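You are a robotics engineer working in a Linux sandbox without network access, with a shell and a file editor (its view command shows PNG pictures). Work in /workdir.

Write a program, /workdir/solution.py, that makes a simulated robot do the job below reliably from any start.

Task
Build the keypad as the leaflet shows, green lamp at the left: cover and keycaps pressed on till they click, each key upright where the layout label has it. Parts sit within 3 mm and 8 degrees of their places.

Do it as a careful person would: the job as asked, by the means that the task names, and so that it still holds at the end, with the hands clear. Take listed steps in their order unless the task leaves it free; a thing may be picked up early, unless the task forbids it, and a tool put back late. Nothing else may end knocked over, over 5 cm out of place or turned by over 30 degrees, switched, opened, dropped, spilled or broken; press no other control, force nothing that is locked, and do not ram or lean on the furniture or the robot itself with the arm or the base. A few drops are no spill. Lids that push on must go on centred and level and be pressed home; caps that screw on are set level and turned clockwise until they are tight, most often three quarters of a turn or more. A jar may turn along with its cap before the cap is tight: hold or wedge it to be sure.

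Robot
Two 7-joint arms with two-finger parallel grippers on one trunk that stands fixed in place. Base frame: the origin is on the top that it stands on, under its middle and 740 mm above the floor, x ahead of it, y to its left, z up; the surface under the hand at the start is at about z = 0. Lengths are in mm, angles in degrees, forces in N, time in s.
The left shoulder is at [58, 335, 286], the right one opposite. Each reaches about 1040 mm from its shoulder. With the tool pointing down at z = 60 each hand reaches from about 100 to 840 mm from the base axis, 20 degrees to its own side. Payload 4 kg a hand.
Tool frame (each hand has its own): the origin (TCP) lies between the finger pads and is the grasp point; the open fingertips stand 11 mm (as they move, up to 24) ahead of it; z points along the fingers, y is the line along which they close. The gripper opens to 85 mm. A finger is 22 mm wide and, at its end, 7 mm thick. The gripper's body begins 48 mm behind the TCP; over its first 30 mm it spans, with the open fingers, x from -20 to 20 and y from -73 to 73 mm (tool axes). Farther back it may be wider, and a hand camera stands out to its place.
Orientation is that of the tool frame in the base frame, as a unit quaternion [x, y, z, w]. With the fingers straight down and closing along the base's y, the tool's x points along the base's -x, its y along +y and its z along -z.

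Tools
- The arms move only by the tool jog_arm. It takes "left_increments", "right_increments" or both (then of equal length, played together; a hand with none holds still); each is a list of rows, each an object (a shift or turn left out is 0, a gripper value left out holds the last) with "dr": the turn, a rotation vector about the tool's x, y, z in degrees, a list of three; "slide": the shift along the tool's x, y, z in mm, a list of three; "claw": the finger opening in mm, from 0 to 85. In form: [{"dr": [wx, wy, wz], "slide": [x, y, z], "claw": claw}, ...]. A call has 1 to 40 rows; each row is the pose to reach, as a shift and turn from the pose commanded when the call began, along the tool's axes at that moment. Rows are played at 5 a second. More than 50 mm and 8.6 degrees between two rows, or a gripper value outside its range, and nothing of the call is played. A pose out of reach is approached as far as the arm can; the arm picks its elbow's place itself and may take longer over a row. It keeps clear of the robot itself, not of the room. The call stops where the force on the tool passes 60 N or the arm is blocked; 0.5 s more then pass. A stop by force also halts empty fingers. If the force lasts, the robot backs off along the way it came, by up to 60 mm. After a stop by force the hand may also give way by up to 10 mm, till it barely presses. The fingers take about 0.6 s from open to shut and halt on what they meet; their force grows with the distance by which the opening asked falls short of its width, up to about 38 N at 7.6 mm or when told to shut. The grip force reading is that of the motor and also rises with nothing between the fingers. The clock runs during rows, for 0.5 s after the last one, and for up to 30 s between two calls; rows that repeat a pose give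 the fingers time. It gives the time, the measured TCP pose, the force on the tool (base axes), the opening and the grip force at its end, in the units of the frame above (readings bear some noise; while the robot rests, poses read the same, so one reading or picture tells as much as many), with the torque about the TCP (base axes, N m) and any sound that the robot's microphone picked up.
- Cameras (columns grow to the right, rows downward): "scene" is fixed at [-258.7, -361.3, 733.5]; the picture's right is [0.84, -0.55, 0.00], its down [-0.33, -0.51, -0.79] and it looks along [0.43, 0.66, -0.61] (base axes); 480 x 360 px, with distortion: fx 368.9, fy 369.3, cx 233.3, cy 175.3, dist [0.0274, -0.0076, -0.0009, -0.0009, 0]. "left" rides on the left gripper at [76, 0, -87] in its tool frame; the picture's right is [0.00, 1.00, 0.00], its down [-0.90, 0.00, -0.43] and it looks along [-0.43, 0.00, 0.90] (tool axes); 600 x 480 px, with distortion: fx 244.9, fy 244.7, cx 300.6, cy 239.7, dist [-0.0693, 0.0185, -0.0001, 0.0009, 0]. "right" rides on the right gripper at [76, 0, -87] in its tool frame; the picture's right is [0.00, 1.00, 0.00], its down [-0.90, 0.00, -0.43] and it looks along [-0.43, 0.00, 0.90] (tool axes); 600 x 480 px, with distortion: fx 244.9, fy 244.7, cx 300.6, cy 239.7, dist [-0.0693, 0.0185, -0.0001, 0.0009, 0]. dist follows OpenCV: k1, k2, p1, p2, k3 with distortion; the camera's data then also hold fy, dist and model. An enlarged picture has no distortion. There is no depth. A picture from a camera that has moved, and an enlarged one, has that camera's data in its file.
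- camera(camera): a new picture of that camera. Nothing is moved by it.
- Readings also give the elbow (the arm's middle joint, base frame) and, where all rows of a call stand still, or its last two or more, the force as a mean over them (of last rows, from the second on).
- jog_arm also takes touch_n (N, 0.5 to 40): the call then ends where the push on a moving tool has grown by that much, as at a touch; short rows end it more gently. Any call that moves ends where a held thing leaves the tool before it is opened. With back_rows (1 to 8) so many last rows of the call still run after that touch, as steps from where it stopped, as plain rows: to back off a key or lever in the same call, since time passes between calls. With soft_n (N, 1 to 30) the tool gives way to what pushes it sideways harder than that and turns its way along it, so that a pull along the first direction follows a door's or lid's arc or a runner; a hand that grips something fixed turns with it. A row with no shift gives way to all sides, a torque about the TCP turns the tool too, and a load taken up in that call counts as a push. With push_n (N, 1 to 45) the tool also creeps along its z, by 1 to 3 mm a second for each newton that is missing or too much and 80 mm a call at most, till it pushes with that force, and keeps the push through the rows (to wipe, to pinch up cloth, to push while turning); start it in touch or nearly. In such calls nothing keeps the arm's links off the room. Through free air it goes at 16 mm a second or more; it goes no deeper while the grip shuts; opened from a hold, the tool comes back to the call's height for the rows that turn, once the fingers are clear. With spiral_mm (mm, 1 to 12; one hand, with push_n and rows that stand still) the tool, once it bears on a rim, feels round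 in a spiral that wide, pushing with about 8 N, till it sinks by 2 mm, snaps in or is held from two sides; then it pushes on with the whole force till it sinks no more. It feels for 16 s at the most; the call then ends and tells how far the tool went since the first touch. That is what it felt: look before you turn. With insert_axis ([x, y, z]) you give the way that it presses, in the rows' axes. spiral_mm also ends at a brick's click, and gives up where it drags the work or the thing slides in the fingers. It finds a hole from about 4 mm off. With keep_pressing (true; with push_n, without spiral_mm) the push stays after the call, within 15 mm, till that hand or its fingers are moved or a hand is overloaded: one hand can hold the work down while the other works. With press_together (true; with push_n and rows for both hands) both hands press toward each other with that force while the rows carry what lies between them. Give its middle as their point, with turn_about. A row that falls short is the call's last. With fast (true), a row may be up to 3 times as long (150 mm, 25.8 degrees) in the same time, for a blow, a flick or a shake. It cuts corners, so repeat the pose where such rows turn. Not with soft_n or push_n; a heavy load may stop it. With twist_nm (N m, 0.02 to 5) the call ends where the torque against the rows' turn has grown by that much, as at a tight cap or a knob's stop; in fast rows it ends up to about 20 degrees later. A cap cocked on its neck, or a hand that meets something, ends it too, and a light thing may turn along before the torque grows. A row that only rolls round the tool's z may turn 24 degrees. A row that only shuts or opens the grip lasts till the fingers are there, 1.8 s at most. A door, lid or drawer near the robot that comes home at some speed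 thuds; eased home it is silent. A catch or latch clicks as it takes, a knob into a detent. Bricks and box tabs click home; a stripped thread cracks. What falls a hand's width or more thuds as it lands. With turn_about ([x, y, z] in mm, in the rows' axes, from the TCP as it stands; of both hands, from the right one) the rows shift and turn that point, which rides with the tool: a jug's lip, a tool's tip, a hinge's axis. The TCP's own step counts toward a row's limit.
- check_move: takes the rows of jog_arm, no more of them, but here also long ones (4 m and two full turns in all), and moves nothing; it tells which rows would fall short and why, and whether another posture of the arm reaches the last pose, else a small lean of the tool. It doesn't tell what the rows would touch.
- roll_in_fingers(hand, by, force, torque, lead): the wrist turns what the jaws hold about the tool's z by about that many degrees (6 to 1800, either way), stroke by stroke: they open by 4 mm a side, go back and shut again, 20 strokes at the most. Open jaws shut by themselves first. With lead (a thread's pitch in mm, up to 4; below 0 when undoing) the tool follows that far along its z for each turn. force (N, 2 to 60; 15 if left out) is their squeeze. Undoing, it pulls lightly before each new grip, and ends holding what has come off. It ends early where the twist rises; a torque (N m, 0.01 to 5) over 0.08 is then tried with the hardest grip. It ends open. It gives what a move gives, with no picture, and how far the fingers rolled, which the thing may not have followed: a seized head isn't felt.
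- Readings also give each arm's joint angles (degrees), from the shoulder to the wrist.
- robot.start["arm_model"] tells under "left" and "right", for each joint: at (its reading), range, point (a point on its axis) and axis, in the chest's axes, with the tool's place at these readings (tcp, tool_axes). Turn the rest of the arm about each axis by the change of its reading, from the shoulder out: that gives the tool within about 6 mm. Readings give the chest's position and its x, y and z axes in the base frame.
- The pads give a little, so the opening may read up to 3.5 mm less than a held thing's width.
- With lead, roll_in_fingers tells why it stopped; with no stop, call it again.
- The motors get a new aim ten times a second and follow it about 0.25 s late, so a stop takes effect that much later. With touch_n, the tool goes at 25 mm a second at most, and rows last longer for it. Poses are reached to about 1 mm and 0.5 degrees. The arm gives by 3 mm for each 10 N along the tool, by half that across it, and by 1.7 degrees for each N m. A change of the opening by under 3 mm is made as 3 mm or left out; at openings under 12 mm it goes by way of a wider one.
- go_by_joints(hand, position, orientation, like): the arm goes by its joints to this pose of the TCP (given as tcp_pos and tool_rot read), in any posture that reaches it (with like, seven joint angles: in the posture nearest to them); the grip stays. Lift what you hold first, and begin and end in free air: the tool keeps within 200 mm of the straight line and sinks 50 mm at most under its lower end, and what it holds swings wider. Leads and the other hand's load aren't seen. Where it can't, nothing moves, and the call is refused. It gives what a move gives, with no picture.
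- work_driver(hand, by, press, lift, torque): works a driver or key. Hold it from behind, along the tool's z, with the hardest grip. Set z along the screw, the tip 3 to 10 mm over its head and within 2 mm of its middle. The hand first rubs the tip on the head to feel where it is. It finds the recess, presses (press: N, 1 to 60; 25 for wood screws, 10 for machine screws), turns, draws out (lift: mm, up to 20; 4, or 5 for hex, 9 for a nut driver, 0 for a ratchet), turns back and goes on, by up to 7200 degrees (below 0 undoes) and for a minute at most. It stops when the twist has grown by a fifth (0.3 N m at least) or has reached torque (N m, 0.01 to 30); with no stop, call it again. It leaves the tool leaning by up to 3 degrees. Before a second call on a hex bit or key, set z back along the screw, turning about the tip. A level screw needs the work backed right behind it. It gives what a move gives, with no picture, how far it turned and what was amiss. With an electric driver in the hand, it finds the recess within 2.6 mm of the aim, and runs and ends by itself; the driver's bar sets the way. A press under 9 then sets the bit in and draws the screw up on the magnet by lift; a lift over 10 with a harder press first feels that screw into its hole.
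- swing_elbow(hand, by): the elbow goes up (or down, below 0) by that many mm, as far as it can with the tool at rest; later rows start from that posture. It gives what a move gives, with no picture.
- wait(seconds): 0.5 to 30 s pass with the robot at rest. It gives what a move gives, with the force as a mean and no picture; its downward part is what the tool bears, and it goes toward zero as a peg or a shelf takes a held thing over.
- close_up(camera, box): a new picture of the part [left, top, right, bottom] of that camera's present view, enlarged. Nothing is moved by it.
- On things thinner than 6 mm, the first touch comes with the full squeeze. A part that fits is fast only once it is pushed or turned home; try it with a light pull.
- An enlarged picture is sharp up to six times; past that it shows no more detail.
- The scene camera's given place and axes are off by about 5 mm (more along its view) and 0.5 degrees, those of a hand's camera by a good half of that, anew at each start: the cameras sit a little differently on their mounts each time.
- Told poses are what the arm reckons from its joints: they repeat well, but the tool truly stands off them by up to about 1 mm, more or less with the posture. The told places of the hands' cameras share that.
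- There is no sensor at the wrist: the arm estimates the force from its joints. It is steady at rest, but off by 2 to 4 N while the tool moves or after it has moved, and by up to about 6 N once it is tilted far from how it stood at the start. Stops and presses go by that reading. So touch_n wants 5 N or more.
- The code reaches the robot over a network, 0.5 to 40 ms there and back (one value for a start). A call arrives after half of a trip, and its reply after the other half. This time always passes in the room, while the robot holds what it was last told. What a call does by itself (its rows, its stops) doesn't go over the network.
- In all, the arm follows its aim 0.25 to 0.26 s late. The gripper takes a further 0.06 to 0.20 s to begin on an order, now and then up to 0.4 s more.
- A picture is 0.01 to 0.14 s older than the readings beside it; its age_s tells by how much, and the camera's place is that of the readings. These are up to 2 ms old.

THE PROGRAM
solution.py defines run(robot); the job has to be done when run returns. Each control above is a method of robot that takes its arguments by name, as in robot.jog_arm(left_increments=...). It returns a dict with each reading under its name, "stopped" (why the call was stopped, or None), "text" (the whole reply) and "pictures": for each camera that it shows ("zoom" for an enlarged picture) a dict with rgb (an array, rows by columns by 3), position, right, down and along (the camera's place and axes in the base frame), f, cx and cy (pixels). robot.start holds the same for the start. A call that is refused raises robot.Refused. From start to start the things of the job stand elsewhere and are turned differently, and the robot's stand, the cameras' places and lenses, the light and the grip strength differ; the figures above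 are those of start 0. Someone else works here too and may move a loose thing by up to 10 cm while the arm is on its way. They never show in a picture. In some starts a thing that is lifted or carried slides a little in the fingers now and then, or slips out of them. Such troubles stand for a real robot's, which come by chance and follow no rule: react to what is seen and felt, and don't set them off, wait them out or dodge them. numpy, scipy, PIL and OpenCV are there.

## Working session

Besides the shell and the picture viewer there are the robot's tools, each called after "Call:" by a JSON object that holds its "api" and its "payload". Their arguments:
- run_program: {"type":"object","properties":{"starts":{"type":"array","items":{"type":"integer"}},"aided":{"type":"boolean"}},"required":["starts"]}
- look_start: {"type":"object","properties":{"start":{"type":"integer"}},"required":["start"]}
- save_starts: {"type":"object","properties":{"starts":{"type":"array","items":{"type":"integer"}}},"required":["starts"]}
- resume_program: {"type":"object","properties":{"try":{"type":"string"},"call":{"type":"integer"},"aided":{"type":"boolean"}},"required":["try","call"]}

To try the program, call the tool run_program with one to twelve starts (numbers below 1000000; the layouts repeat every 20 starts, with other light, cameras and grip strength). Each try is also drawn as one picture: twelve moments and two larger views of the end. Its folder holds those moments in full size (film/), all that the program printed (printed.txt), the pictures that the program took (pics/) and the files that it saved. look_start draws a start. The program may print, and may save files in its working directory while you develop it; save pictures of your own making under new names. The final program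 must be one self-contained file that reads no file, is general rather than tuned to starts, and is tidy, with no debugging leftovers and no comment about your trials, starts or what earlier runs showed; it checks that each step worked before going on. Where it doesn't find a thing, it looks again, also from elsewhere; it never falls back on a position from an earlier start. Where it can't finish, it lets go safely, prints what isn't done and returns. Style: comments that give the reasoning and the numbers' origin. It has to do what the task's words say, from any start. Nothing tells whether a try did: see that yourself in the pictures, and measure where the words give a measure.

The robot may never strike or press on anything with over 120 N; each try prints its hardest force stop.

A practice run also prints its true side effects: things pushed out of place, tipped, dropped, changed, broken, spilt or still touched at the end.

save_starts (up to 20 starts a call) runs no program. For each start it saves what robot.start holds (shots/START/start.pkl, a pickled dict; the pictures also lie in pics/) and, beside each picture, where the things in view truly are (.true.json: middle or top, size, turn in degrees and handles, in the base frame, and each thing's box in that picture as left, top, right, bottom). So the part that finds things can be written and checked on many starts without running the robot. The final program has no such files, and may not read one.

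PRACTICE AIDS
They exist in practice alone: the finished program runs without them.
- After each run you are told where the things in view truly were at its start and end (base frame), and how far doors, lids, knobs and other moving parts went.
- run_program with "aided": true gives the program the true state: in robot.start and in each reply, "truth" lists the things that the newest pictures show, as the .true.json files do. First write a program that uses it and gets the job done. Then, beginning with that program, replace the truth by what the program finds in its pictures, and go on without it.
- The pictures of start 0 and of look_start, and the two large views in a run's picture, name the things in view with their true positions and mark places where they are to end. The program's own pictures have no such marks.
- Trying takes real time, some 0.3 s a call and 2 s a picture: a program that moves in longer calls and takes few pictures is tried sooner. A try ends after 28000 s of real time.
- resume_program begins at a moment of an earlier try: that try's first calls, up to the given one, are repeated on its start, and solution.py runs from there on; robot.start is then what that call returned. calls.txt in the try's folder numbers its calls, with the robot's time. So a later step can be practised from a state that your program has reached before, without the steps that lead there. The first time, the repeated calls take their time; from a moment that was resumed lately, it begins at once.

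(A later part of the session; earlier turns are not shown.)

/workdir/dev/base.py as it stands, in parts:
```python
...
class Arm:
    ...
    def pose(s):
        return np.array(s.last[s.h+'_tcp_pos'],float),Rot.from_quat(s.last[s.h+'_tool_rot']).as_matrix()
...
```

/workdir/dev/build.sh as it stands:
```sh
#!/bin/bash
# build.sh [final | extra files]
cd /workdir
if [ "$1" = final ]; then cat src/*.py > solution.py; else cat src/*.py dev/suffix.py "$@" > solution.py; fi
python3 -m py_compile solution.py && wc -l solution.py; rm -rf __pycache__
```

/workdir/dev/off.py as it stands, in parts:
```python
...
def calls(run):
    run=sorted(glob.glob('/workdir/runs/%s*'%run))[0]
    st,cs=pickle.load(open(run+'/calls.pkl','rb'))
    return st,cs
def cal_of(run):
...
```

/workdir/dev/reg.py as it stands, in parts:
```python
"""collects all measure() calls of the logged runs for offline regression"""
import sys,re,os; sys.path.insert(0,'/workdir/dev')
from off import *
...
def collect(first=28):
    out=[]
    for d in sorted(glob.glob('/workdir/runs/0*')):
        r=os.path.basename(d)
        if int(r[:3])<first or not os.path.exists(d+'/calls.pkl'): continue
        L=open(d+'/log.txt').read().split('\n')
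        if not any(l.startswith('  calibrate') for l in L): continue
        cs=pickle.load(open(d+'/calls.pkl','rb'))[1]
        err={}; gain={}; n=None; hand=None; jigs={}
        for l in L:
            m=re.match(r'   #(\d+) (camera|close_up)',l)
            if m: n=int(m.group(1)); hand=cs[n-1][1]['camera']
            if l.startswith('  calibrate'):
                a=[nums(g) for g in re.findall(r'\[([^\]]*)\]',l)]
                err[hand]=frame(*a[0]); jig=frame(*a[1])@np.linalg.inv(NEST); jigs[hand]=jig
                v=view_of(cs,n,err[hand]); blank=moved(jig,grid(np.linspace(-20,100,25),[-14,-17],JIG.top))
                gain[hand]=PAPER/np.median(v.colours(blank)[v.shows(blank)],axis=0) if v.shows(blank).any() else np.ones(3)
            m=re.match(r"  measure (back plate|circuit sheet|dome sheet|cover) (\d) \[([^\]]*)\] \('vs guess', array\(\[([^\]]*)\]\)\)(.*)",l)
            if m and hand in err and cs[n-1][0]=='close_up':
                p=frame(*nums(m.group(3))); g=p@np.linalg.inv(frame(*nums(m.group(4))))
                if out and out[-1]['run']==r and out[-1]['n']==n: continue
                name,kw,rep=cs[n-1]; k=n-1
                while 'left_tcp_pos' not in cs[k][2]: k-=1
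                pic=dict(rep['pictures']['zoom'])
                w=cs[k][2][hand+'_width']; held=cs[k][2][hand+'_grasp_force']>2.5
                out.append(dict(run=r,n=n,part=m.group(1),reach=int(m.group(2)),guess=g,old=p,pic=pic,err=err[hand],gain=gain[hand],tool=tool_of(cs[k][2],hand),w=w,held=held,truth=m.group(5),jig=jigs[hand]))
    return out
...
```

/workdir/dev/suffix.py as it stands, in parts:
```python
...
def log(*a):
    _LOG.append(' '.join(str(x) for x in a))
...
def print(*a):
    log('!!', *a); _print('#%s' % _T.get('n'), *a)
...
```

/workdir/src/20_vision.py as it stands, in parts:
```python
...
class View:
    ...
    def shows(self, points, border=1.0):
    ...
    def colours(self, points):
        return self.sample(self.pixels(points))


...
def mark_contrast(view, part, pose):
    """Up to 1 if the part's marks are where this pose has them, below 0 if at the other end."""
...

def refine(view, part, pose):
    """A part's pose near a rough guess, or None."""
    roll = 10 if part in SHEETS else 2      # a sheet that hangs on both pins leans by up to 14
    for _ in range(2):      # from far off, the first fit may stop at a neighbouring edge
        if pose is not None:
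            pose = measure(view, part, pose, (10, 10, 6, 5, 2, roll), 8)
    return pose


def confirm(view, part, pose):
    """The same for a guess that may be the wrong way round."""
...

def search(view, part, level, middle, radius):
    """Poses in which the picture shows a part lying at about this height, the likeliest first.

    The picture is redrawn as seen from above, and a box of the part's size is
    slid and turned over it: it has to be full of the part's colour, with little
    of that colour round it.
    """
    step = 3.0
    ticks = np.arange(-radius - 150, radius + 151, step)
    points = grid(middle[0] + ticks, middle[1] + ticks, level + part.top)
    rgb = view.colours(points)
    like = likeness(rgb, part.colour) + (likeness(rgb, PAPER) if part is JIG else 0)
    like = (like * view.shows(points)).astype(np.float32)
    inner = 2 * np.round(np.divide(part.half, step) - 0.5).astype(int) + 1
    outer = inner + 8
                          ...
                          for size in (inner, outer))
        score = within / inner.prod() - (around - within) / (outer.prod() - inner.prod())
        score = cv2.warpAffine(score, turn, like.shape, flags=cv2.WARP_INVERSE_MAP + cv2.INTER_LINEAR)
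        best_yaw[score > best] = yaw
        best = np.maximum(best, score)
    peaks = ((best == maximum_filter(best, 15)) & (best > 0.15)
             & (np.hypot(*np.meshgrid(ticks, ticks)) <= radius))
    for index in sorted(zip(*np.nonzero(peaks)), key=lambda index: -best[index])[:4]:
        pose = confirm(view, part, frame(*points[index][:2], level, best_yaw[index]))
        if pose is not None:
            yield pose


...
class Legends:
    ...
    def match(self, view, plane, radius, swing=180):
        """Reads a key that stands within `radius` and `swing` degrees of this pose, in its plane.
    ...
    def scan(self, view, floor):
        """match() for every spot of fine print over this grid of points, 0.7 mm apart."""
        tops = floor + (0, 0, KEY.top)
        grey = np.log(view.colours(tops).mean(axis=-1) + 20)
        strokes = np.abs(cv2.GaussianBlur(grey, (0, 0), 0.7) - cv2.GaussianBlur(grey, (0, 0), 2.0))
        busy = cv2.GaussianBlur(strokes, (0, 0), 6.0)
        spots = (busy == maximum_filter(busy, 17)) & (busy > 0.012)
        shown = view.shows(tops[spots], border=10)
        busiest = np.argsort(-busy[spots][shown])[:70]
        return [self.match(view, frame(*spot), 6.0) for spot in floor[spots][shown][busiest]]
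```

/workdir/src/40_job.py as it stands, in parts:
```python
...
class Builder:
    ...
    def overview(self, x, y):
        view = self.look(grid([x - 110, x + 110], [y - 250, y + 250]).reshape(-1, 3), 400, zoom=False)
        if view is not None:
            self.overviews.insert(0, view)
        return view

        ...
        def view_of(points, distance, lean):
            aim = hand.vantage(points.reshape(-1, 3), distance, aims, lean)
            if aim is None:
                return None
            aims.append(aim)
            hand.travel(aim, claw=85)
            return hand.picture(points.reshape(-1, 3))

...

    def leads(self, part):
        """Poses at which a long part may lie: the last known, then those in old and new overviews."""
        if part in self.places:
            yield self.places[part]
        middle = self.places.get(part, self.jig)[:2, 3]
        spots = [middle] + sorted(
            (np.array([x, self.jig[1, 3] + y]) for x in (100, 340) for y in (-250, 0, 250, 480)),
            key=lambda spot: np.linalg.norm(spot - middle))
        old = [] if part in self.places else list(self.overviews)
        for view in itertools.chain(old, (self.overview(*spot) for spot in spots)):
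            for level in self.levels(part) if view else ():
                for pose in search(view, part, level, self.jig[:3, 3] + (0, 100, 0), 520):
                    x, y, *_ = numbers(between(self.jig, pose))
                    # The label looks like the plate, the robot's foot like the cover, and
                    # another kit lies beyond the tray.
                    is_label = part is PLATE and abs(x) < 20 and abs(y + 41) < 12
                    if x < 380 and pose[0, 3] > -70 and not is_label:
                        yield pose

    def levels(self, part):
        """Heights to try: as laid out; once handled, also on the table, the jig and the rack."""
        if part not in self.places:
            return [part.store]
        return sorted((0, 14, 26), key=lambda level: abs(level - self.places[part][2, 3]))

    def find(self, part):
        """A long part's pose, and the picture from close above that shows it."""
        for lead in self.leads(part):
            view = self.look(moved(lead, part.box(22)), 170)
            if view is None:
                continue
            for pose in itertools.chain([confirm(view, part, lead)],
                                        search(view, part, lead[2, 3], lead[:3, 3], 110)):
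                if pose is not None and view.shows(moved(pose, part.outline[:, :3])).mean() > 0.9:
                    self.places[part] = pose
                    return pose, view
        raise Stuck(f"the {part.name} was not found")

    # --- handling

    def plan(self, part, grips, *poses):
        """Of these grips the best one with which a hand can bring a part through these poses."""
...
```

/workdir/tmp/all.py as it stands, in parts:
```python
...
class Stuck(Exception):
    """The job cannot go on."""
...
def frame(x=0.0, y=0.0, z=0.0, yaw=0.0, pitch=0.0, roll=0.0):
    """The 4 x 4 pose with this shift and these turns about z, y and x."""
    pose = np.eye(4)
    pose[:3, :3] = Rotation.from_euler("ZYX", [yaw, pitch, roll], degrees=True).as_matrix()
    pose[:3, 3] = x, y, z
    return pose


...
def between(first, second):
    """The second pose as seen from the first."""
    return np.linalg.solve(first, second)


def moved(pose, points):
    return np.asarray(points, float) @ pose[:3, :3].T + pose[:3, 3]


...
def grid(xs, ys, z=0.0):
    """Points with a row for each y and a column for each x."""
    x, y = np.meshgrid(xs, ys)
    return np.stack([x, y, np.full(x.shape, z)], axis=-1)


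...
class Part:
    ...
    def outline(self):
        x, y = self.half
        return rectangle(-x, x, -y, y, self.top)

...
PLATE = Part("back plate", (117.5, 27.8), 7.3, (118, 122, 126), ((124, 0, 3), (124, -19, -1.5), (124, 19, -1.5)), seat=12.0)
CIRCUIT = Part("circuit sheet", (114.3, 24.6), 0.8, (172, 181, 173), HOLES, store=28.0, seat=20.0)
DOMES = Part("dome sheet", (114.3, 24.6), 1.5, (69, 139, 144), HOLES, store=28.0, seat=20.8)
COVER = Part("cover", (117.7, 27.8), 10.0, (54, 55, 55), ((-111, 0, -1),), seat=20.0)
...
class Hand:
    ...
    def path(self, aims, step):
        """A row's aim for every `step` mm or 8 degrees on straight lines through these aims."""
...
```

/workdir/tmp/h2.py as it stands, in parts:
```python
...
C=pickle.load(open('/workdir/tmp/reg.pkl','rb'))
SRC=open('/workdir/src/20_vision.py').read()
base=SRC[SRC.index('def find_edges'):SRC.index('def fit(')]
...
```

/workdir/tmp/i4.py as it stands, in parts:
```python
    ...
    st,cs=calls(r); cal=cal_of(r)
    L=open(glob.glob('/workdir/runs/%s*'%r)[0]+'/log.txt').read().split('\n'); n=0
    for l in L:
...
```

```bash
cd /workdir; python3 - <<'E'
import re
p='src/20_vision.py'; s=open(p).read()
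s=s.replace('''def refine(view, part, pose):
''','''def strokes(view, points):
    """How much fine print there is at each point of a grid with steps of 0.7 mm."""
    grey = np.log(view.colours(points).mean(axis=-1) + 20)
    return np.abs(cv2.GaussianBlur(grey, (0, 0), 0.7) - cv2.GaussianBlur(grey, (0, 0), 2.0))


def is_printed(view, part, pose):
    """From close by, the plain plate gives 0.008 at most and the circuit's tracks 0.022 at least."""
    points = moved(pose, grid(np.arange(-95, 95, 0.7), np.arange(-19, 19, 0.7), part.top))
    return np.percentile(strokes(view, points), 75) > 0.014


def refine(view, part, pose):
''')
s=s.replace('''def search(view, part, level, middle, radius):
''','''def search(view, part, level, middle, radius, check=confirm):
''')
s=s.replace('''    of that colour round it.
    """''','''    of that colour round it. The best boxes go through `check`.
    """''')
s=s.replace("pose = confirm(view, part, frame(*points[index][:2], level, best_yaw[index]))","pose = check(view, part, frame(*points[index][:2], level, best_yaw[index]))")
s=s.replace('''        grey = np.log(view.colours(tops).mean(axis=-1) + 20)
        strokes = np.abs(cv2.GaussianBlur(grey, (0, 0), 0.7) - cv2.GaussianBlur(grey, (0, 0), 2.0))
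        busy = cv2.GaussianBlur(strokes, (0, 0), 6.0)
''','''        busy = cv2.GaussianBlur(strokes(view, tops), (0, 0), 6.0)
''')
open(p,'w').write(s)
p='src/40_job.py'; s=open(p).read()
old=s[s.index("    def leads(self, part):"):s.index("    def levels(self, part):")]
new='''    def leads(self, part):
        """Poses at which a long part may lie, either way round.

        First the last known, then those in old and in new overviews.
        """
        if part in self.places:
            yield self.places[part]
        middle = self.places.get(part, self.jig)[:2, 3]
        spots = [middle] + sorted(
            (np.array([x, self.jig[1, 3] + y]) for x in (100, 340) for y in (-250, 0, 250, 480)),
            key=lambda spot: np.linalg.norm(spot - middle))
        old = [] if part in self.places else list(self.overviews)
        for view in itertools.chain(old, (self.overview(*spot) for spot in spots)):
            for level in self.levels(part) if view else ():
                yield from filter(self.is_no_decoy, search(
                    view, part, level, self.jig[:3, 3] + (0, 100, 0), 520, refine))

    def is_no_decoy(self, pose):
        """The label, the robot's foot and the other kit beyond the tray can pass for a long part.

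        So can a wider thing, which then seems to float above the rack's height.
        """
        x, y, z = between(self.jig, pose)[:3, 3]
        return not (abs(x) < 20 and abs(y + 41) < 12) and pose[0, 3] > -70 and x < 380 and z < 44

'''
s=s.replace(old,new)
old=s[s.index("            for pose in itertools.chain([confirm(view, part, lead)],"):s.index("        raise Stuck(f\"the {part.name} was not found\")")]
new='''            for pose in itertools.chain([confirm(view, part, lead)],
                                        search(view, part, lead[2, 3], lead[:3, 3], 110)):
                if (pose is None or not self.is_no_decoy(pose)
                        or view.shows(moved(pose, part.outline[:, :3])).mean() < 0.9):
                    continue
                # Gloss and shade can make the plate and the circuit sheet equally bright.
                if part in (DOMES, COVER) or is_printed(view, part, pose) == (part is CIRCUIT):
                    self.places[part] = pose
                    return pose, view
'''
s=s.replace(old,new)
open(p,'w').write(s)
E
cat > tmp/j3.py <<'E'
# all overviews of the logged runs: which leads come up for each part, against the truth
import sys,re,os; sys.path.insert(0,'/workdir/dev')
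from reg import *
import collections
tot=collections.Counter()
for d in sorted(glob.glob('/workdir/runs/%s*'%sys.argv[1])):
    r=os.path.basename(d)
    st,cs=calls(r); cal=cal_of(r)
    if not cal: continue
    err,jig=cal[0]
    L=open(d+'/log.txt').read().split('\n')
    stop=[int(re.match(r'   #(\d+)',l).group(1)) for l in L[:L.index('== laying the dome sheet')] if re.match(r'   #\d+',l)][-1]
    B=types.SimpleNamespace(jig=jig)
    out=[]
    for n,(name,kw,rep) in enumerate(cs[:stop],1):
        if name!='camera' or n<3: continue
        v=view_of(cs,n,err if kw['camera']=='left' else np.eye(4))
        for part in (PLATE,CIRCUIT,DOMES,COVER):
            tr=[t for t in (v.truth or []) if part.name.split()[0] in t['name']]
            t0=time.time()
            ps=[p for p in search(v,part,part.store,jig[:3,3]+(0,100,0),520,refine) if Builder.is_no_decoy(B,p)]
            s=''
            for p in ps:
                ok=any(np.linalg.norm(np.array(t['centre'][:2])-p[:2,3])<25 for t in tr)
                s+=('T' if ok else 'f')+('m' if abs(mark_contrast(v,part,p))>=.25 else '')+' '
                tot[part.name,ok,abs(mark_contrast(v,part,p))>=.25]+=1
            out.append(f'#{n} {part.name[:2]}:{s or "-"}')
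        if len(out)>=12: break
    print(r,' '.join(out))
print(sorted(tot.items()))
E
time python3 tmp/j3.py 053
```

```text
053_start20 #8 ba:Tm f  #8 ci:T fm fm  #8 do:T  #8 co:Tm  #59 ba:Tm T  #59 ci:- #59 do:- #59 co:Tm  #61 ba:T Tm f f  #61 ci:T  #61 do:Tm  #61 co:Tm 
053_start21 #9 ba:Tm  #9 ci:Tm f  #9 do:Tm  #9 co:Tm 
053_start24 #9 ba:Tm  #9 ci:- #9 do:Tm  #9 co:Tm  #56 ba:Tm  #56 ci:- #56 do:T  #56 co:Tm  #58 ba:T  #58 ci:T  #58 do:Tm  #58 co:Tm 
053_start26 #8 ba:Tm f  #8 ci:fm f  #8 do:f T  #8 co:Tm  #58 ba:Tm Tm f  #58 ci:- #58 do:fm T  #58 co:Tm  #62 ba:T f  #62 ci:Tm  #62 do:Tm  #62 co:Tm 
053_start30 #8 ba:Tm  #8 ci:fm  #8 do:f T  #8 co:Tm  #43 ba:Tm  #43 ci:f  #43 do:- #43 co:f  #73 ba:T  #73 ci:T  #73 do:Tm  #73 co:Tm 
053_start32 #10 ba:Tm  #10 ci:- #10 do:Tm  #10 co:Tm  #51 ba:Tm fm  #51 ci:Tm  #51 do:- #51 co:-
053_start33 #8 ba:Tm f  #8 ci:Tm f  #8 do:Tm  #8 co:-
053_start35 #9 ba:T f  #9 ci:- #9 do:Tm  #9 co:Tm  #33 ba:- #33 ci:- #33 do:T  #33 co:Tm  #35 ba:fm  #35 ci:f  #35 do:T  #35 co:Tm 
053_start37 #8 ba:Tm  #8 ci:fm  #8 do:f T  #8 co:Tm  #57 ba:Tm Tm  #57 ci:- #57 do:T  #57 co:Tm  #61 ba:T f  #61 ci:Tm  #61 do:Tm  #61 co:Tm 
053_start38 #8 ba:Tm f  #8 ci:f  #8 do:f T  #8 co:Tm  #52 ba:Tm f  #52 ci:- #52 do:T  #52 co:Tm  #54 ba:T f  #54 ci:T  #54 do:T  #54 co:Tm 
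053_start39 #10 ba:Tm f  #10 ci:f  #10 do:Tm  #10 co:Tm  #60 ba:Tm f  #60 ci:Tm  #60 do:Tm  #60 co:Tm 
053_start43 #9 ba:Tm f  #9 ci:f  #9 do:Tm  #9 co:Tm  #59 ba:T f  #59 ci:f  #59 do:Tm  #59 co:Tm  #61 ba:T f  #61 ci:T  #61 do:Tm  #61 co:Tm 
[(('back plate', False, False), 17), (('back plate', False, np.True_), 2), (('back plate', True, np.False_), 10), (('back plate', True, np.True_), 22), (('circuit sheet', False, np.False_), 9), (('circuit sheet', False, np.True_), 5), (('circuit sheet', True, False), 6), (('circuit sheet', True, np.True_), 6), (('cover', False, np.False_), 1), (('cover', True, np.True_), 27), (('dome sheet', False, False), 4), (('dome sheet', False, np.True_), 1), (('dome sheet', True, False), 12), (('dome sheet', True, np.True_), 15)]
real	1m17.994s
user	0m56.351s
sys	0m7.280s
```

```bash
cd /workdir; dev/build.sh
```

```text
1648 solution.py
```

Call:
{"api": "run_program", "payload": {"starts": [44,54,56,48,41,57,65,67,69,40,42,46], "aided": true}}

```text
start 44: the program ran to its end; ended at 758 s after 485 calls; force stops 0; side effects: none; picture: runs/068_start44/film.png
truly, at the start (base frame, mm): keypad back plate middle [138.0, 585.0, 7.0], turned 153.0 degrees; keypad circuit sheet middle [442.0, 585.0, 28.0], turned -93.0 degrees; rubber dome sheet middle [350.0, 584.0, 31.0], turned -89.0 degrees; keypad cover middle [439.0, 361.0, 8.0], turned -83.0 degrees; keycap middle [200.0, -113.0, 12.0], turned -98.0 degrees; keycap middle [153.0, -108.0, 12.0], turned -93.0 degrees; keycap middle [250.0, -119.0, 12.0], turned -95.0 degrees; keycap middle [165.0, -5.0, 12.0], turned -101.0 degrees; keycap middle [298.0, -127.0, 12.0], turned -95.0 degrees; keycap middle [262.0, -21.0, 12.0], turned -92.0 degrees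; keycap middle [255.0, -71.0, 12.0], turned -95.0 degrees; keycap middle [158.0, -54.0, 12.0], turned -98.0 degrees; keycap middle [220.0, 37.0, 12.0], turned -93.0 degrees; keycap middle [318.0, 24.0, 12.0], turned -95.0 degrees; keycap middle [209.0, -63.0, 12.0], turned -101.0 degrees; keycap middle [172.0, 43.0, 12.0], turned -97.0 degrees
truly, at the end (base frame, mm): keypad back plate middle [325.0, 282.0, 19.0], turned -90.0 degrees; keypad cover middle [325.0, 288.0, 28.0], turned -90.0 degrees; keycap middle [338.0, 382.0, 38.0], turned -90.0 degrees; keycap middle [338.0, 355.0, 38.0], turned -92.0 degrees; keycap middle [338.0, 328.0, 38.0], turned -90.0 degrees; keycap middle [338.0, 301.0, 38.0], turned -92.0 degrees; keycap middle [338.0, 274.0, 38.0], turned -90.0 degrees; keycap middle [338.0, 247.0, 38.0], turned -88.0 degrees; keycap middle [338.0, 220.0, 38.0], turned -91.0 degrees; keycap middle [338.0, 193.0, 38.0], turned -90.0 degrees; keycap middle [311.0, 382.0, 38.0], turned -91.0 degrees; keycap middle [311.0, 355.0, 38.0], turned -90.0 degrees; keycap middle [311.0, 328.0, 38.0], turned -88.0 degrees; keycap middle [311.0, 301.0, 38.0], turned -88.0 degrees; keycap middle [311.0, 274.0, 38.0], turned -90.0 degrees; keycap middle [311.0, 247.0, 38.0], turned -90.0 degrees
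#93 laying the dome sheet: stopped in row 2 (left hand): the held thing left the tool; the commanded pose is now the measured one; trying again
#480 The keypad is built.
calls 485 real s 1014

start 54: the program ran to its end; ended at 710 s after 445 calls; force stops 0; side effects: none; picture: runs/068_start54/film.png
truly, at the start (base frame, mm): keypad back plate middle [116.0, 573.0, 7.0], turned -133.0 degrees; keypad circuit sheet middle [382.0, 530.0, 28.0], turned -91.0 degrees; rubber dome sheet middle [300.0, 534.0, 31.0], turned -89.0 degrees; keypad cover middle [386.0, 321.0, 8.0], turned -109.0 degrees; keycap middle [152.0, -121.0, 12.0], turned -93.0 degrees; keycap middle [105.0, -120.0, 12.0], turned -88.0 degrees; keycap middle [203.0, -122.0, 12.0], turned -90.0 degrees; keycap middle [108.0, -17.0, 12.0], turned -96.0 degrees; keycap middle [252.0, -126.0, 12.0], turned -90.0 degrees; keycap middle [206.0, -24.0, 12.0], turned -87.0 degrees; keycap middle [204.0, -74.0, 12.0], turned -89.0 degrees; keycap middle [106.0, -66.0, 12.0], turned -93.0 degrees; keycap middle [159.0, 31.0, 12.0], turned -88.0 degrees; keycap middle [258.0, 26.0, 12.0], turned -90.0 degrees; keycap middle [157.0, -70.0, 12.0], turned -96.0 degrees; keycap middle [111.0, 32.0, 12.0], turned -92.0 degrees
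truly, at the end (base frame, mm): keypad back plate middle [275.0, 232.0, 19.0], turned -90.0 degrees; keypad cover middle [275.0, 238.0, 28.0], turned -90.0 degrees; keycap middle [289.0, 332.0, 38.0], turned -90.0 degrees; keycap middle [289.0, 305.0, 38.0], turned -89.0 degrees; keycap middle [289.0, 278.0, 38.0], turned -90.0 degrees; keycap middle [289.0, 251.0, 38.0], turned -90.0 degrees; keycap middle [289.0, 224.0, 38.0], turned -90.0 degrees; keycap middle [288.0, 197.0, 38.0], turned -89.0 degrees; keycap middle [288.0, 170.0, 38.0], turned -90.0 degrees; keycap middle [288.0, 143.0, 38.0], turned -90.0 degrees; keycap middle [262.0, 332.0, 38.0], turned -89.0 degrees; keycap middle [262.0, 305.0, 38.0], turned -91.0 degrees; keycap middle [262.0, 278.0, 38.0], turned -90.0 degrees; keycap middle [262.0, 251.0, 38.0], turned -88.0 degrees; keycap middle [262.0, 224.0, 38.0], turned -89.0 degrees; keycap middle [261.0, 197.0, 38.0], turned -91.0 degrees
#441 The keypad is built.
calls 445 real s 930

start 56: the program ran to its end; ended at 507 s after 351 calls; force stops 0; side effects: none; picture: runs/068_start56/film.png
truly, at the start (base frame, mm): keypad back plate middle [111.0, 77.0, 7.0], turned 84.0 degrees; keypad circuit sheet middle [432.0, 80.0, 28.0], turned -91.0 degrees; rubber dome sheet middle [350.0, 85.0, 31.0], turned -89.0 degrees; keypad cover middle [439.0, -219.0, 8.0], turned -87.0 degrees; keycap middle [219.0, -571.0, 12.0], turned -103.0 degrees; keycap middle [172.0, -562.0, 12.0], turned -97.0 degrees; keycap middle [269.0, -581.0, 12.0], turned -100.0 degrees; keycap middle [192.0, -461.0, 12.0], turned -105.0 degrees; keycap middle [316.0, -593.0, 12.0], turned -100.0 degrees; keycap middle [288.0, -485.0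, 12.0], turned -97.0 degrees; keycap middle [277.0, -533.0, 12.0], turned -99.0 degrees; keycap middle [182.0, -509.0, 12.0], turned -103.0 degrees; keycap middle [251.0, -423.0, 12.0], turned -98.0 degrees; keycap middle [348.0, -444.0, 12.0], turned -99.0 degrees; keycap middle [232.0, -522.0, 12.0], turned -106.0 degrees; keycap middle [204.0, -413.0, 12.0], turned -102.0 degrees
truly, at the end (base frame, mm): keypad back plate middle [326.0, -218.0, 19.0], turned -90.0 degrees; keypad circuit sheet middle [326.0, -212.0, 20.0], turned -90.0 degrees; rubber dome sheet middle [326.0, -213.0, 24.0], turned -90.0 degrees; keypad cover middle [326.0, -212.0, 29.0], turned -90.0 degrees; keycap middle [219.0, -571.0, 12.0], turned -103.0 degrees; keycap middle [172.0, -562.0, 12.0], turned -97.0 degrees; keycap middle [269.0, -581.0, 12.0], turned -100.0 degrees; keycap middle [192.0, -461.0, 12.0], turned -105.0 degrees; keycap middle [316.0, -593.0, 12.0], turned -100.0 degrees; keycap middle [288.0, -485.0, 12.0], turned -97.0 degrees; keycap middle [277.0, -533.0, 12.0], turned -99.0 degrees; keycap middle [182.0, -509.0, 12.0], turned -103.0 degrees; keycap middle [251.0, -423.0, 12.0], turned -98.0 degrees; keycap middle [348.0, -444.0, 12.0], turned -99.0 degrees; keycap middle [232.0, -522.0, 12.0], turned -106.0 degrees; keycap middle [204.0, -413.0, 12.0], turned -102.0 degrees
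#348 Stopped: laying and pressing the cover did not work in 10 tries. Not done: laying and pressing the cover, and all that follows it.
calls 351 real s 573

start 48: the program ran to its end; ended at 768 s after 473 calls; force stops 0; side effects: none; picture: runs/068_start48/film.png
truly, at the start (base frame, mm): keypad back plate middle [11.0, 683.0, 7.0], turned 68.0 degrees; keypad circuit sheet middle [382.0, 830.0, 28.0], turned -91.0 degrees; rubber dome sheet middle [300.0, 834.0, 31.0], turned -89.0 degrees; keypad cover middle [386.0, 538.0, 8.0], turned -86.0 degrees; keycap middle [238.0, 144.0, 12.0], turned -99.0 degrees; keycap middle [191.0, 150.0, 12.0], turned -93.0 degrees; keycap middle [289.0, 138.0, 12.0], turned -96.0 degrees; keycap middle [204.0, 253.0, 12.0], turned -101.0 degrees; keycap middle [336.0, 130.0, 12.0], turned -96.0 degrees; keycap middle [302.0, 236.0, 12.0], turned -93.0 degrees; keycap middle [294.0, 186.0, 12.0], turned -95.0 degrees; keycap middle [197.0, 203.0, 12.0], turned -99.0 degrees; keycap middle [260.0, 295.0, 12.0], turned -94.0 degrees; keycap middle [358.0, 280.0, 12.0], turned -95.0 degrees; keycap middle [248.0, 194.0, 12.0], turned -102.0 degrees; keycap middle [212.0, 301.0, 12.0], turned -98.0 degrees
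truly, at the end (base frame, mm): keypad back plate middle [275.0, 532.0, 19.0], turned -90.0 degrees; keypad cover middle [275.0, 538.0, 28.0], turned -90.0 degrees; keycap middle [288.0, 633.0, 38.0], turned -88.0 degrees; keycap middle [288.0, 606.0, 38.0], turned -91.0 degrees; keycap middle [288.0, 579.0, 38.0], turned -91.0 degrees; keycap middle [288.0, 552.0, 38.0], turned -89.0 degrees; keycap middle [288.0, 525.0, 38.0], turned -85.0 degrees; keycap middle [288.0, 498.0, 38.0], turned -89.0 degrees; keycap middle [288.0, 471.0, 38.0], turned -91.0 degrees; keycap middle [288.0, 444.0, 38.0], turned -89.0 degrees; keycap middle [261.0, 633.0, 38.0], turned -87.0 degrees; keycap middle [261.0, 606.0, 38.0], turned -89.0 degrees; keycap middle [261.0, 579.0, 38.0], turned -90.0 degrees; keycap middle [261.0, 552.0, 38.0], turned -88.0 degrees; keycap middle [261.0, 525.0, 38.0], turned -90.0 degrees; keycap middle [261.0, 498.0, 38.0], turned -89.0 degrees
#471 The keypad is built.
calls 473 real s 1041

start 41: the program ran to its end; ended at 731 s after 447 calls; force stops 0; side effects: none; picture: runs/068_start41/film.png
truly, at the start (base frame, mm): keypad back plate middle [131.0, 572.0, 7.0], turned -147.0 degrees; keypad circuit sheet middle [432.0, 530.0, 28.0], turned -91.0 degrees; rubber dome sheet middle [350.0, 534.0, 31.0], turned -89.0 degrees; keypad cover middle [422.0, 268.0, 8.0], turned -93.0 degrees; keycap middle [300.0, -139.0, 12.0], turned -85.0 degrees; keycap middle [253.0, -145.0, 12.0], turned -80.0 degrees; keycap middle [350.0, -133.0, 12.0], turned -82.0 degrees; keycap middle [241.0, -42.0, 12.0], turned -88.0 degrees; keycap middle [398.0, -130.0, 12.0], turned -82.0 degrees; keycap middle [339.0, -36.0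, 12.0], turned -79.0 degrees; keycap middle [344.0, -86.0, 12.0], turned -81.0 degrees; keycap middle [246.0, -92.0, 12.0], turned -85.0 degrees; keycap middle [285.0, 12.0, 12.0], turned -80.0 degrees; keycap middle [384.0, 21.0, 12.0], turned -82.0 degrees; keycap middle [297.0, -89.0, 12.0], turned -88.0 degrees; keycap middle [237.0, 6.0, 12.0], turned -84.0 degrees
truly, at the end (base frame, mm): keypad back plate middle [326.0, 231.0, 19.0], turned -90.0 degrees; keypad cover middle [326.0, 237.0, 28.0], turned -90.0 degrees; keycap middle [340.0, 331.0, 38.0], turned -90.0 degrees; keycap middle [340.0, 304.0, 38.0], turned -91.0 degrees; keycap middle [339.0, 277.0, 38.0], turned -89.0 degrees; keycap middle [339.0, 250.0, 38.0], turned -92.0 degrees; keycap middle [339.0, 223.0, 38.0], turned -90.0 degrees; keycap middle [339.0, 196.0, 38.0], turned -91.0 degrees; keycap middle [339.0, 169.0, 38.0], turned -90.0 degrees; keycap middle [338.0, 142.0, 38.0], turned -90.0 degrees; keycap middle [313.0, 331.0, 38.0], turned -91.0 degrees; keycap middle [313.0, 304.0, 38.0], turned -90.0 degrees; keycap middle [312.0, 277.0, 38.0], turned -89.0 degrees; keycap middle [312.0, 250.0, 38.0], turned -88.0 degrees; keycap middle [312.0, 223.0, 38.0], turned -91.0 degrees; keycap middle [312.0, 196.0, 38.0], turned -91.0 degrees
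#443 The keypad is built.
calls 447 real s 1030

start 57: the program ran to its end; ended at 746 s after 468 calls; force stops 0; side effects: none; picture: runs/068_start57/film.png
truly, at the start (base frame, mm): keypad back plate middle [123.0, 646.0, 7.0], turned -101.0 degrees; keypad circuit sheet middle [432.0, 680.0, 28.0], turned -91.0 degrees; rubber dome sheet middle [350.0, 684.0, 31.0], turned -89.0 degrees; keypad cover middle [441.0, 368.0, 8.0], turned -89.0 degrees; keycap middle [323.0, -5.0, 12.0], turned -71.0 degrees; keycap middle [279.0, -22.0, 12.0], turned -65.0 degrees; keycap middle [371.0, 14.0, 12.0], turned -67.0 degrees; keycap middle [242.0, 74.0, 12.0], turned -73.0 degrees; keycap middle [417.0, 29.0, 12.0], turned -67.0 degrees; keycap middle [336.0, 106.0, 12.0], turned -64.0 degrees; keycap middle [352.0, 59.0, 12.0], turned -67.0 degrees; keycap middle [259.0, 28.0, 12.0], turned -71.0 degrees; keycap middle [271.0, 138.0, 12.0], turned -65.0 degrees; keycap middle [364.0, 172.0, 12.0], turned -67.0 degrees; keycap middle [308.0, 44.0, 12.0], turned -73.0 degrees; keycap middle [226.0, 121.0, 12.0], turned -70.0 degrees
truly, at the end (base frame, mm): keypad back plate middle [325.0, 381.0, 19.0], turned -90.0 degrees; keypad cover middle [325.0, 387.0, 28.0], turned -90.0 degrees; keycap middle [339.0, 481.0, 38.0], turned -91.0 degrees; keycap middle [339.0, 454.0, 38.0], turned -91.0 degrees; keycap middle [339.0, 427.0, 38.0], turned -88.0 degrees; keycap middle [339.0, 400.0, 38.0], turned -90.0 degrees; keycap middle [339.0, 373.0, 38.0], turned -90.0 degrees; keycap middle [339.0, 346.0, 38.0], turned -87.0 degrees; keycap middle [339.0, 319.0, 38.0], turned -90.0 degrees; keycap middle [339.0, 292.0, 38.0], turned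 -92.0 degrees; keycap middle [312.0, 481.0, 38.0], turned -86.0 degrees; keycap middle [312.0, 454.0, 38.0], turned -91.0 degrees; keycap middle [312.0, 427.0, 38.0], turned -91.0 degrees; keycap middle [312.0, 400.0, 38.0], turned -90.0 degrees; keycap middle [312.0, 373.0, 38.0], turned -86.0 degrees; keycap middle [312.0, 346.0, 38.0], turned -89.0 degrees
#465 The keypad is built.
calls 468 real s 1017

start 65: the program ran to its end; ended at 737 s after 484 calls; force stops 0; side effects: none; picture: runs/068_start65/film.png
truly, at the start (base frame, mm): keypad back plate middle [139.0, 93.0, 7.0], turned -86.0 degrees; keypad circuit sheet middle [430.0, 280.0, 28.0], turned -89.0 degrees; rubber dome sheet middle [350.0, 285.0, 31.0], turned -89.0 degrees; keypad cover middle [429.0, -9.0, 8.0], turned -92.0 degrees; keycap middle [217.0, -379.0, 12.0], turned -102.0 degrees; keycap middle [170.0, -371.0, 12.0], turned -97.0 degrees; keycap middle [267.0, -388.0, 12.0], turned -99.0 degrees; keycap middle [190.0, -269.0, 12.0], turned -105.0 degrees; keycap middle [314.0, -400.0, 12.0], turned -99.0 degrees; keycap middle [286.0, -292.0, 12.0], turned -96.0 degrees; keycap middle [275.0, -341.0, 12.0], turned -99.0 degrees; keycap middle [180.0, -318.0, 12.0], turned -102.0 degrees; keycap middle [248.0, -230.0, 12.0], turned -97.0 degrees; keycap middle [345.0, -251.0, 12.0], turned -99.0 degrees; keycap middle [230.0, -330.0, 12.0], turned -105.0 degrees; keycap middle [201.0, -221.0, 12.0], turned -101.0 degrees
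truly, at the end (base frame, mm): keypad back plate middle [325.0, -18.0, 19.0], turned -90.0 degrees; keypad cover middle [325.0, -12.0, 28.0], turned -90.0 degrees; keycap middle [339.0, 83.0, 38.0], turned -89.0 degrees; keycap middle [339.0, 56.0, 38.0], turned -89.0 degrees; keycap middle [339.0, 29.0, 38.0], turned -89.0 degrees; keycap middle [339.0, 2.0, 38.0], turned -90.0 degrees; keycap middle [339.0, -25.0, 38.0], turned -90.0 degrees; keycap middle [339.0, -52.0, 38.0], turned -91.0 degrees; keycap middle [339.0, -79.0, 38.0], turned -90.0 degrees; keycap middle [339.0, -106.0, 38.0], turned -88.0 degrees; keycap middle [312.0, 83.0, 38.0], turned -88.0 degrees; keycap middle [312.0, 56.0, 38.0], turned -90.0 degrees; keycap middle [312.0, 29.0, 38.0], turned -89.0 degrees; keycap middle [312.0, 2.0, 38.0], turned -88.0 degrees; keycap middle [312.0, -25.0, 38.0], turned -91.0 degrees; keycap middle [312.0, -52.0, 38.0], turned -89.0 degrees
#481 The keypad is built.
calls 484 real s 939

start 67: the program ran to its end; ended at 943 s after 539 calls; force stops 0; side effects: none; picture: runs/068_start67/film.png
truly, at the start (base frame, mm): keypad back plate middle [56.0, 166.0, 7.0], turned -164.0 degrees; keypad circuit sheet middle [382.0, 230.0, 28.0], turned -91.0 degrees; rubber dome sheet middle [300.0, 234.0, 31.0], turned -89.0 degrees; keypad cover middle [391.0, -66.0, 8.0], turned -90.0 degrees; keycap middle [221.0, -420.0, 12.0], turned -90.0 degrees; keycap middle [174.0, -422.0, 12.0], turned -84.0 degrees; keycap middle [272.0, -418.0, 12.0], turned -87.0 degrees; keycap middle [171.0, -318.0, 12.0], turned -92.0 degrees; keycap middle [321.0, -420.0, 12.0], turned -87.0 degrees; keycap middle [270.0, -320.0, 12.0],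 turned -84.0 degrees; keycap middle [270.0, -370.0, 12.0], turned -86.0 degrees; keycap middle [172.0, -368.0, 12.0], turned -90.0 degrees; keycap middle [220.0, -268.0, 12.0], turned -85.0 degrees; keycap middle [319.0, -267.0, 12.0], turned -86.0 degrees; keycap middle [223.0, -369.0, 12.0], turned -93.0 degrees; keycap middle [172.0, -270.0, 12.0], turned -89.0 degrees
truly, at the end (base frame, mm): keypad back plate middle [276.0, -68.0, 19.0], turned -90.0 degrees; keypad circuit sheet middle [275.0, -63.0, 20.0], turned -90.0 degrees; rubber dome sheet middle [276.0, -62.0, 24.0], turned -90.0 degrees; keypad cover middle [276.0, -62.0, 28.0], turned -90.0 degrees; keycap middle [289.0, 32.0, 38.0], turned -91.0 degrees; keycap middle [289.0, 5.0, 38.0], turned -89.0 degrees; keycap middle [289.0, -22.0, 38.0], turned -91.0 degrees; keycap middle [289.0, -49.0, 38.0], turned -92.0 degrees; keycap middle [289.0, -76.0, 38.0], turned -89.0 degrees; keycap middle [289.0, -103.0, 38.0], turned -94.0 degrees; keycap middle [289.0, -130.0, 38.0], turned -90.0 degrees; keycap middle [289.0, -157.0, 38.0], turned -90.0 degrees; keycap middle [262.0, 32.0, 38.0], turned -93.0 degrees; keycap middle [262.0, 5.0, 38.0], turned -90.0 degrees; keycap middle [262.0, -22.0, 38.0], turned -88.0 degrees; keycap middle [262.0, -49.0, 38.0], turned -89.0 degrees
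#117 laying the circuit sheet: stopped in row 4 (right hand): the held thing left the tool; the commanded pose is now the measured one; trying again
#129 laying the circuit sheet: the circuit sheet is not in the fingers; trying again
#536 The keypad is built.
calls 539 real s 1248

start 69: the program ran to its end; ended at 814 s after 522 calls; force stops 0; side effects: none; picture: runs/068_start69/film.png
truly, at the start (base frame, mm): keypad back plate middle [39.0, 657.0, 7.0], turned 96.0 degrees; keypad circuit sheet middle [379.0, 835.0, 28.0], turned -90.0 degrees; rubber dome sheet middle [300.0, 834.0, 31.0], turned -89.0 degrees; keypad cover middle [387.0, 543.0, 8.0], turned -81.0 degrees; keycap middle [247.0, 180.0, 12.0], turned -93.0 degrees; keycap middle [200.0, 180.0, 12.0], turned -88.0 degrees; keycap middle [298.0, 179.0, 12.0], turned -90.0 degrees; keycap middle [203.0, 284.0, 12.0], turned -96.0 degrees; keycap middle [347.0, 175.0, 12.0], turned -90.0 degrees; keycap middle [301.0, 277.0, 12.0], turned -87.0 degrees; keycap middle [299.0, 227.0, 12.0], turned -89.0 degrees; keycap middle [201.0, 234.0, 12.0], turned -93.0 degrees; keycap middle [254.0, 331.0, 12.0], turned -88.0 degrees; keycap middle [353.0, 327.0, 12.0], turned -90.0 degrees; keycap middle [252.0, 230.0, 12.0], turned -96.0 degrees; keycap middle [206.0, 333.0, 12.0], turned -92.0 degrees
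truly, at the end (base frame, mm): keypad back plate middle [276.0, 532.0, 19.0], turned -90.0 degrees; keypad cover middle [276.0, 538.0, 28.0], turned -90.0 degrees; keycap middle [289.0, 632.0, 38.0], turned -92.0 degrees; keycap middle [289.0, 605.0, 38.0], turned -92.0 degrees; keycap middle [289.0, 578.0, 38.0], turned -91.0 degrees; keycap middle [289.0, 551.0, 38.0], turned -93.0 degrees; keycap middle [289.0, 524.0, 38.0], turned -90.0 degrees; keycap middle [289.0, 497.0, 38.0], turned -92.0 degrees; keycap middle [289.0, 470.0, 38.0], turned -89.0 degrees; keycap middle [289.0, 443.0, 38.0], turned -90.0 degrees; keycap middle [262.0, 632.0, 38.0], turned -91.0 degrees; keycap middle [262.0, 605.0, 38.0], turned -90.0 degrees; keycap middle [262.0, 578.0, 38.0], turned -93.0 degrees; keycap middle [262.0, 551.0, 38.0], turned -94.0 degrees; keycap middle [262.0, 524.0, 38.0], turned -89.0 degrees; keycap middle [262.0, 497.0, 38.0], turned -90.0 degrees
#40 laying the back plate: the back plate is no longer where it was; trying again
#89 laying the circuit sheet: stopped in row 5 (left hand): the held thing left the tool; the commanded pose is now the measured one; trying again
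#106 laying the circuit sheet: the circuit sheet is not in the fingers; trying again
#117 laying the circuit sheet: stopped in row 4 (left hand): the held thing left the tool; the commanded pose is now the measured one; trying again
#520 The keypad is built.
calls 522 real s 1008

start 40: the program ran to its end; ended at 793 s after 494 calls; force stops 0; side effects: none; picture: runs/068_start40/film.png
truly, at the start (base frame, mm): keypad back plate middle [38.0, 636.0, 7.0], turned 105.0 degrees; keypad circuit sheet middle [382.0, 630.0, 28.0], turned -91.0 degrees; rubber dome sheet middle [300.0, 634.0, 31.0], turned -89.0 degrees; keypad cover middle [384.0, 339.0, 8.0], turned -89.0 degrees; keycap middle [263.0, -65.0, 12.0], turned -99.0 degrees; keycap middle [216.0, -59.0, 12.0], turned -93.0 degrees; keycap middle [314.0, -71.0, 12.0], turned -96.0 degrees; keycap middle [229.0, 44.0, 12.0], turned -101.0 degrees; keycap middle [361.0, -80.0, 12.0], turned -96.0 degrees; keycap middle [326.0, 26.0, 12.0], turned -93.0 degrees; keycap middle [319.0, -23.0, 12.0], turned -95.0 degrees; keycap middle [222.0, -6.0, 12.0], turned -99.0 degrees; keycap middle [285.0, 86.0, 12.0], turned -94.0 degrees; keycap middle [383.0, 71.0, 12.0], turned -95.0 degrees; keycap middle [272.0, -15.0, 12.0], turned -102.0 degrees; keycap middle [237.0, 92.0, 12.0], turned -98.0 degrees
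truly, at the end (base frame, mm): keypad back plate middle [275.0, 331.0, 19.0], turned -90.0 degrees; keypad cover middle [275.0, 337.0, 28.0], turned -90.0 degrees; keycap middle [289.0, 431.0, 38.0], turned -89.0 degrees; keycap middle [289.0, 404.0, 38.0], turned -91.0 degrees; keycap middle [289.0, 377.0, 38.0], turned -89.0 degrees; keycap middle [289.0, 350.0, 38.0], turned -89.0 degrees; keycap middle [289.0, 323.0, 38.0], turned -88.0 degrees; keycap middle [289.0, 296.0, 38.0], turned -87.0 degrees; keycap middle [289.0, 269.0, 38.0], turned -90.0 degrees; keycap middle [289.0, 242.0, 38.0], turned -89.0 degrees; keycap middle [262.0, 431.0, 38.0], turned -89.0 degrees; keycap middle [262.0, 404.0, 38.0], turned -89.0 degrees; keycap middle [262.0, 377.0, 38.0], turned -90.0 degrees; keycap middle [262.0, 350.0, 38.0], turned -88.0 degrees; keycap middle [262.0, 323.0, 38.0], turned -88.0 degrees; keycap middle [262.0, 296.0, 38.0], turned -90.0 degrees
#92 laying the dome sheet: the dome sheet is not seen in the fingers; trying again
#303 key 8 of the far row: the keycap is not seen where it was; trying again
#491 The keypad is built.
calls 494 real s 992

start 42: the program ran to its end; ended at 719 s after 463 calls; force stops 0; side effects: none; picture: runs/068_start42/film.png
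truly, at the start (base frame, mm): keypad back plate middle [223.0, 568.0, 7.0], turned 58.0 degrees; keypad circuit sheet middle [432.0, 480.0, 28.0], turned -91.0 degrees; rubber dome sheet middle [350.0, 484.0, 31.0], turned -89.0 degrees; keypad cover middle [431.0, 154.0, 8.0], turned -97.0 degrees; keycap middle [187.0, -186.0, 12.0], turned -97.0 degrees; keycap middle [140.0, -182.0, 12.0], turned -91.0 degrees; keycap middle [238.0, -190.0, 12.0], turned -94.0 degrees; keycap middle [150.0, -79.0, 12.0], turned -99.0 degrees; keycap middle [286.0, -197.0, 12.0], turned -94.0 degrees; keycap middle [247.0, -93.0, 12.0], turned -91.0 degrees; keycap middle [241.0, -142.0, 12.0], turned -93.0 degrees; keycap middle [144.0, -128.0, 12.0], turned -97.0 degrees; keycap middle [204.0, -35.0, 12.0], turned -92.0 degrees; keycap middle [302.0, -46.0, 12.0], turned -93.0 degrees; keycap middle [195.0, -136.0, 12.0], turned -100.0 degrees; keycap middle [156.0, -30.0, 12.0], turned -96.0 degrees
truly, at the end (base frame, mm): keypad back plate middle [326.0, 182.0, 19.0], turned -90.0 degrees; keypad cover middle [326.0, 188.0, 28.0], turned -90.0 degrees; keycap middle [339.0, 282.0, 38.0], turned -90.0 degrees; keycap middle [339.0, 255.0, 38.0], turned -90.0 degrees; keycap middle [339.0, 228.0, 38.0], turned -88.0 degrees; keycap middle [339.0, 201.0, 38.0], turned -89.0 degrees; keycap middle [339.0, 174.0, 38.0], turned -93.0 degrees; keycap middle [339.0, 147.0, 38.0], turned -89.0 degrees; keycap middle [339.0, 120.0, 38.0], turned -87.0 degrees; keycap middle [339.0, 93.0, 38.0], turned -90.0 degrees; keycap middle [312.0, 282.0, 38.0], turned -91.0 degrees; keycap middle [312.0, 255.0, 38.0], turned -89.0 degrees; keycap middle [312.0, 228.0, 38.0], turned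 -88.0 degrees; keycap middle [312.0, 201.0, 38.0], turned -86.0 degrees; keycap middle [312.0, 174.0, 38.0], turned -92.0 degrees; keycap middle [312.0, 147.0, 38.0], turned -93.0 degrees
#460 The keypad is built.
calls 463 real s 890

start 46: the program ran to its end; ended at 878 s after 500 calls; force stops 0; side effects: none; picture: runs/068_start46/film.png
truly, at the start (base frame, mm): keypad back plate middle [148.0, 652.0, 7.0], turned 175.0 degrees; keypad circuit sheet middle [432.0, 680.0, 28.0], turned -91.0 degrees; rubber dome sheet middle [350.0, 684.0, 31.0], turned -89.0 degrees; keypad cover middle [425.0, 340.0, 8.0], turned -93.0 degrees; keycap middle [202.0, -15.0, 12.0], turned -89.0 degrees; keycap middle [155.0, -18.0, 12.0], turned -83.0 degrees; keycap middle [253.0, -13.0, 12.0], turned -86.0 degrees; keycap middle [150.0, 86.0, 12.0], turned -91.0 degrees; keycap middle [301.0, -13.0, 12.0], turned -86.0 degrees; keycap middle [249.0, 85.0, 12.0], turned -83.0 degrees; keycap middle [250.0, 35.0, 12.0], turned -85.0 degrees; keycap middle [152.0, 36.0, 12.0], turned -89.0 degrees; keycap middle [198.0, 137.0, 12.0], turned -84.0 degrees; keycap middle [297.0, 139.0, 12.0], turned -85.0 degrees; keycap middle [203.0, 36.0, 12.0], turned -92.0 degrees; keycap middle [150.0, 135.0, 12.0], turned -88.0 degrees
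truly, at the end (base frame, mm): keypad back plate middle [326.0, 382.0, 19.0], turned -90.0 degrees; keypad cover middle [326.0, 388.0, 28.0], turned -90.0 degrees; keycap middle [339.0, 482.0, 38.0], turned -90.0 degrees; keycap middle [339.0, 455.0, 38.0], turned -93.0 degrees; keycap middle [339.0, 428.0, 38.0], turned -90.0 degrees; keycap middle [339.0, 401.0, 38.0], turned -90.0 degrees; keycap middle [339.0, 374.0, 38.0], turned -91.0 degrees; keycap middle [339.0, 347.0, 38.0], turned -89.0 degrees; keycap middle [339.0, 320.0, 38.0], turned -90.0 degrees; keycap middle [339.0, 293.0, 38.0], turned -90.0 degrees; keycap middle [312.0, 482.0, 38.0], turned -90.0 degrees; keycap middle [312.0, 455.0, 38.0], turned -90.0 degrees; keycap middle [312.0, 428.0, 38.0], turned -90.0 degrees; keycap middle [312.0, 401.0, 38.0], turned -90.0 degrees; keycap middle [312.0, 374.0, 38.0], turned -88.0 degrees; keycap middle [312.0, 347.0, 38.0], turned -91.0 degrees
#495 Stopped: a keycap was not found standing upright. Not done: key 7 of the near row, and all that follows it.
calls 500 real s 1058
```

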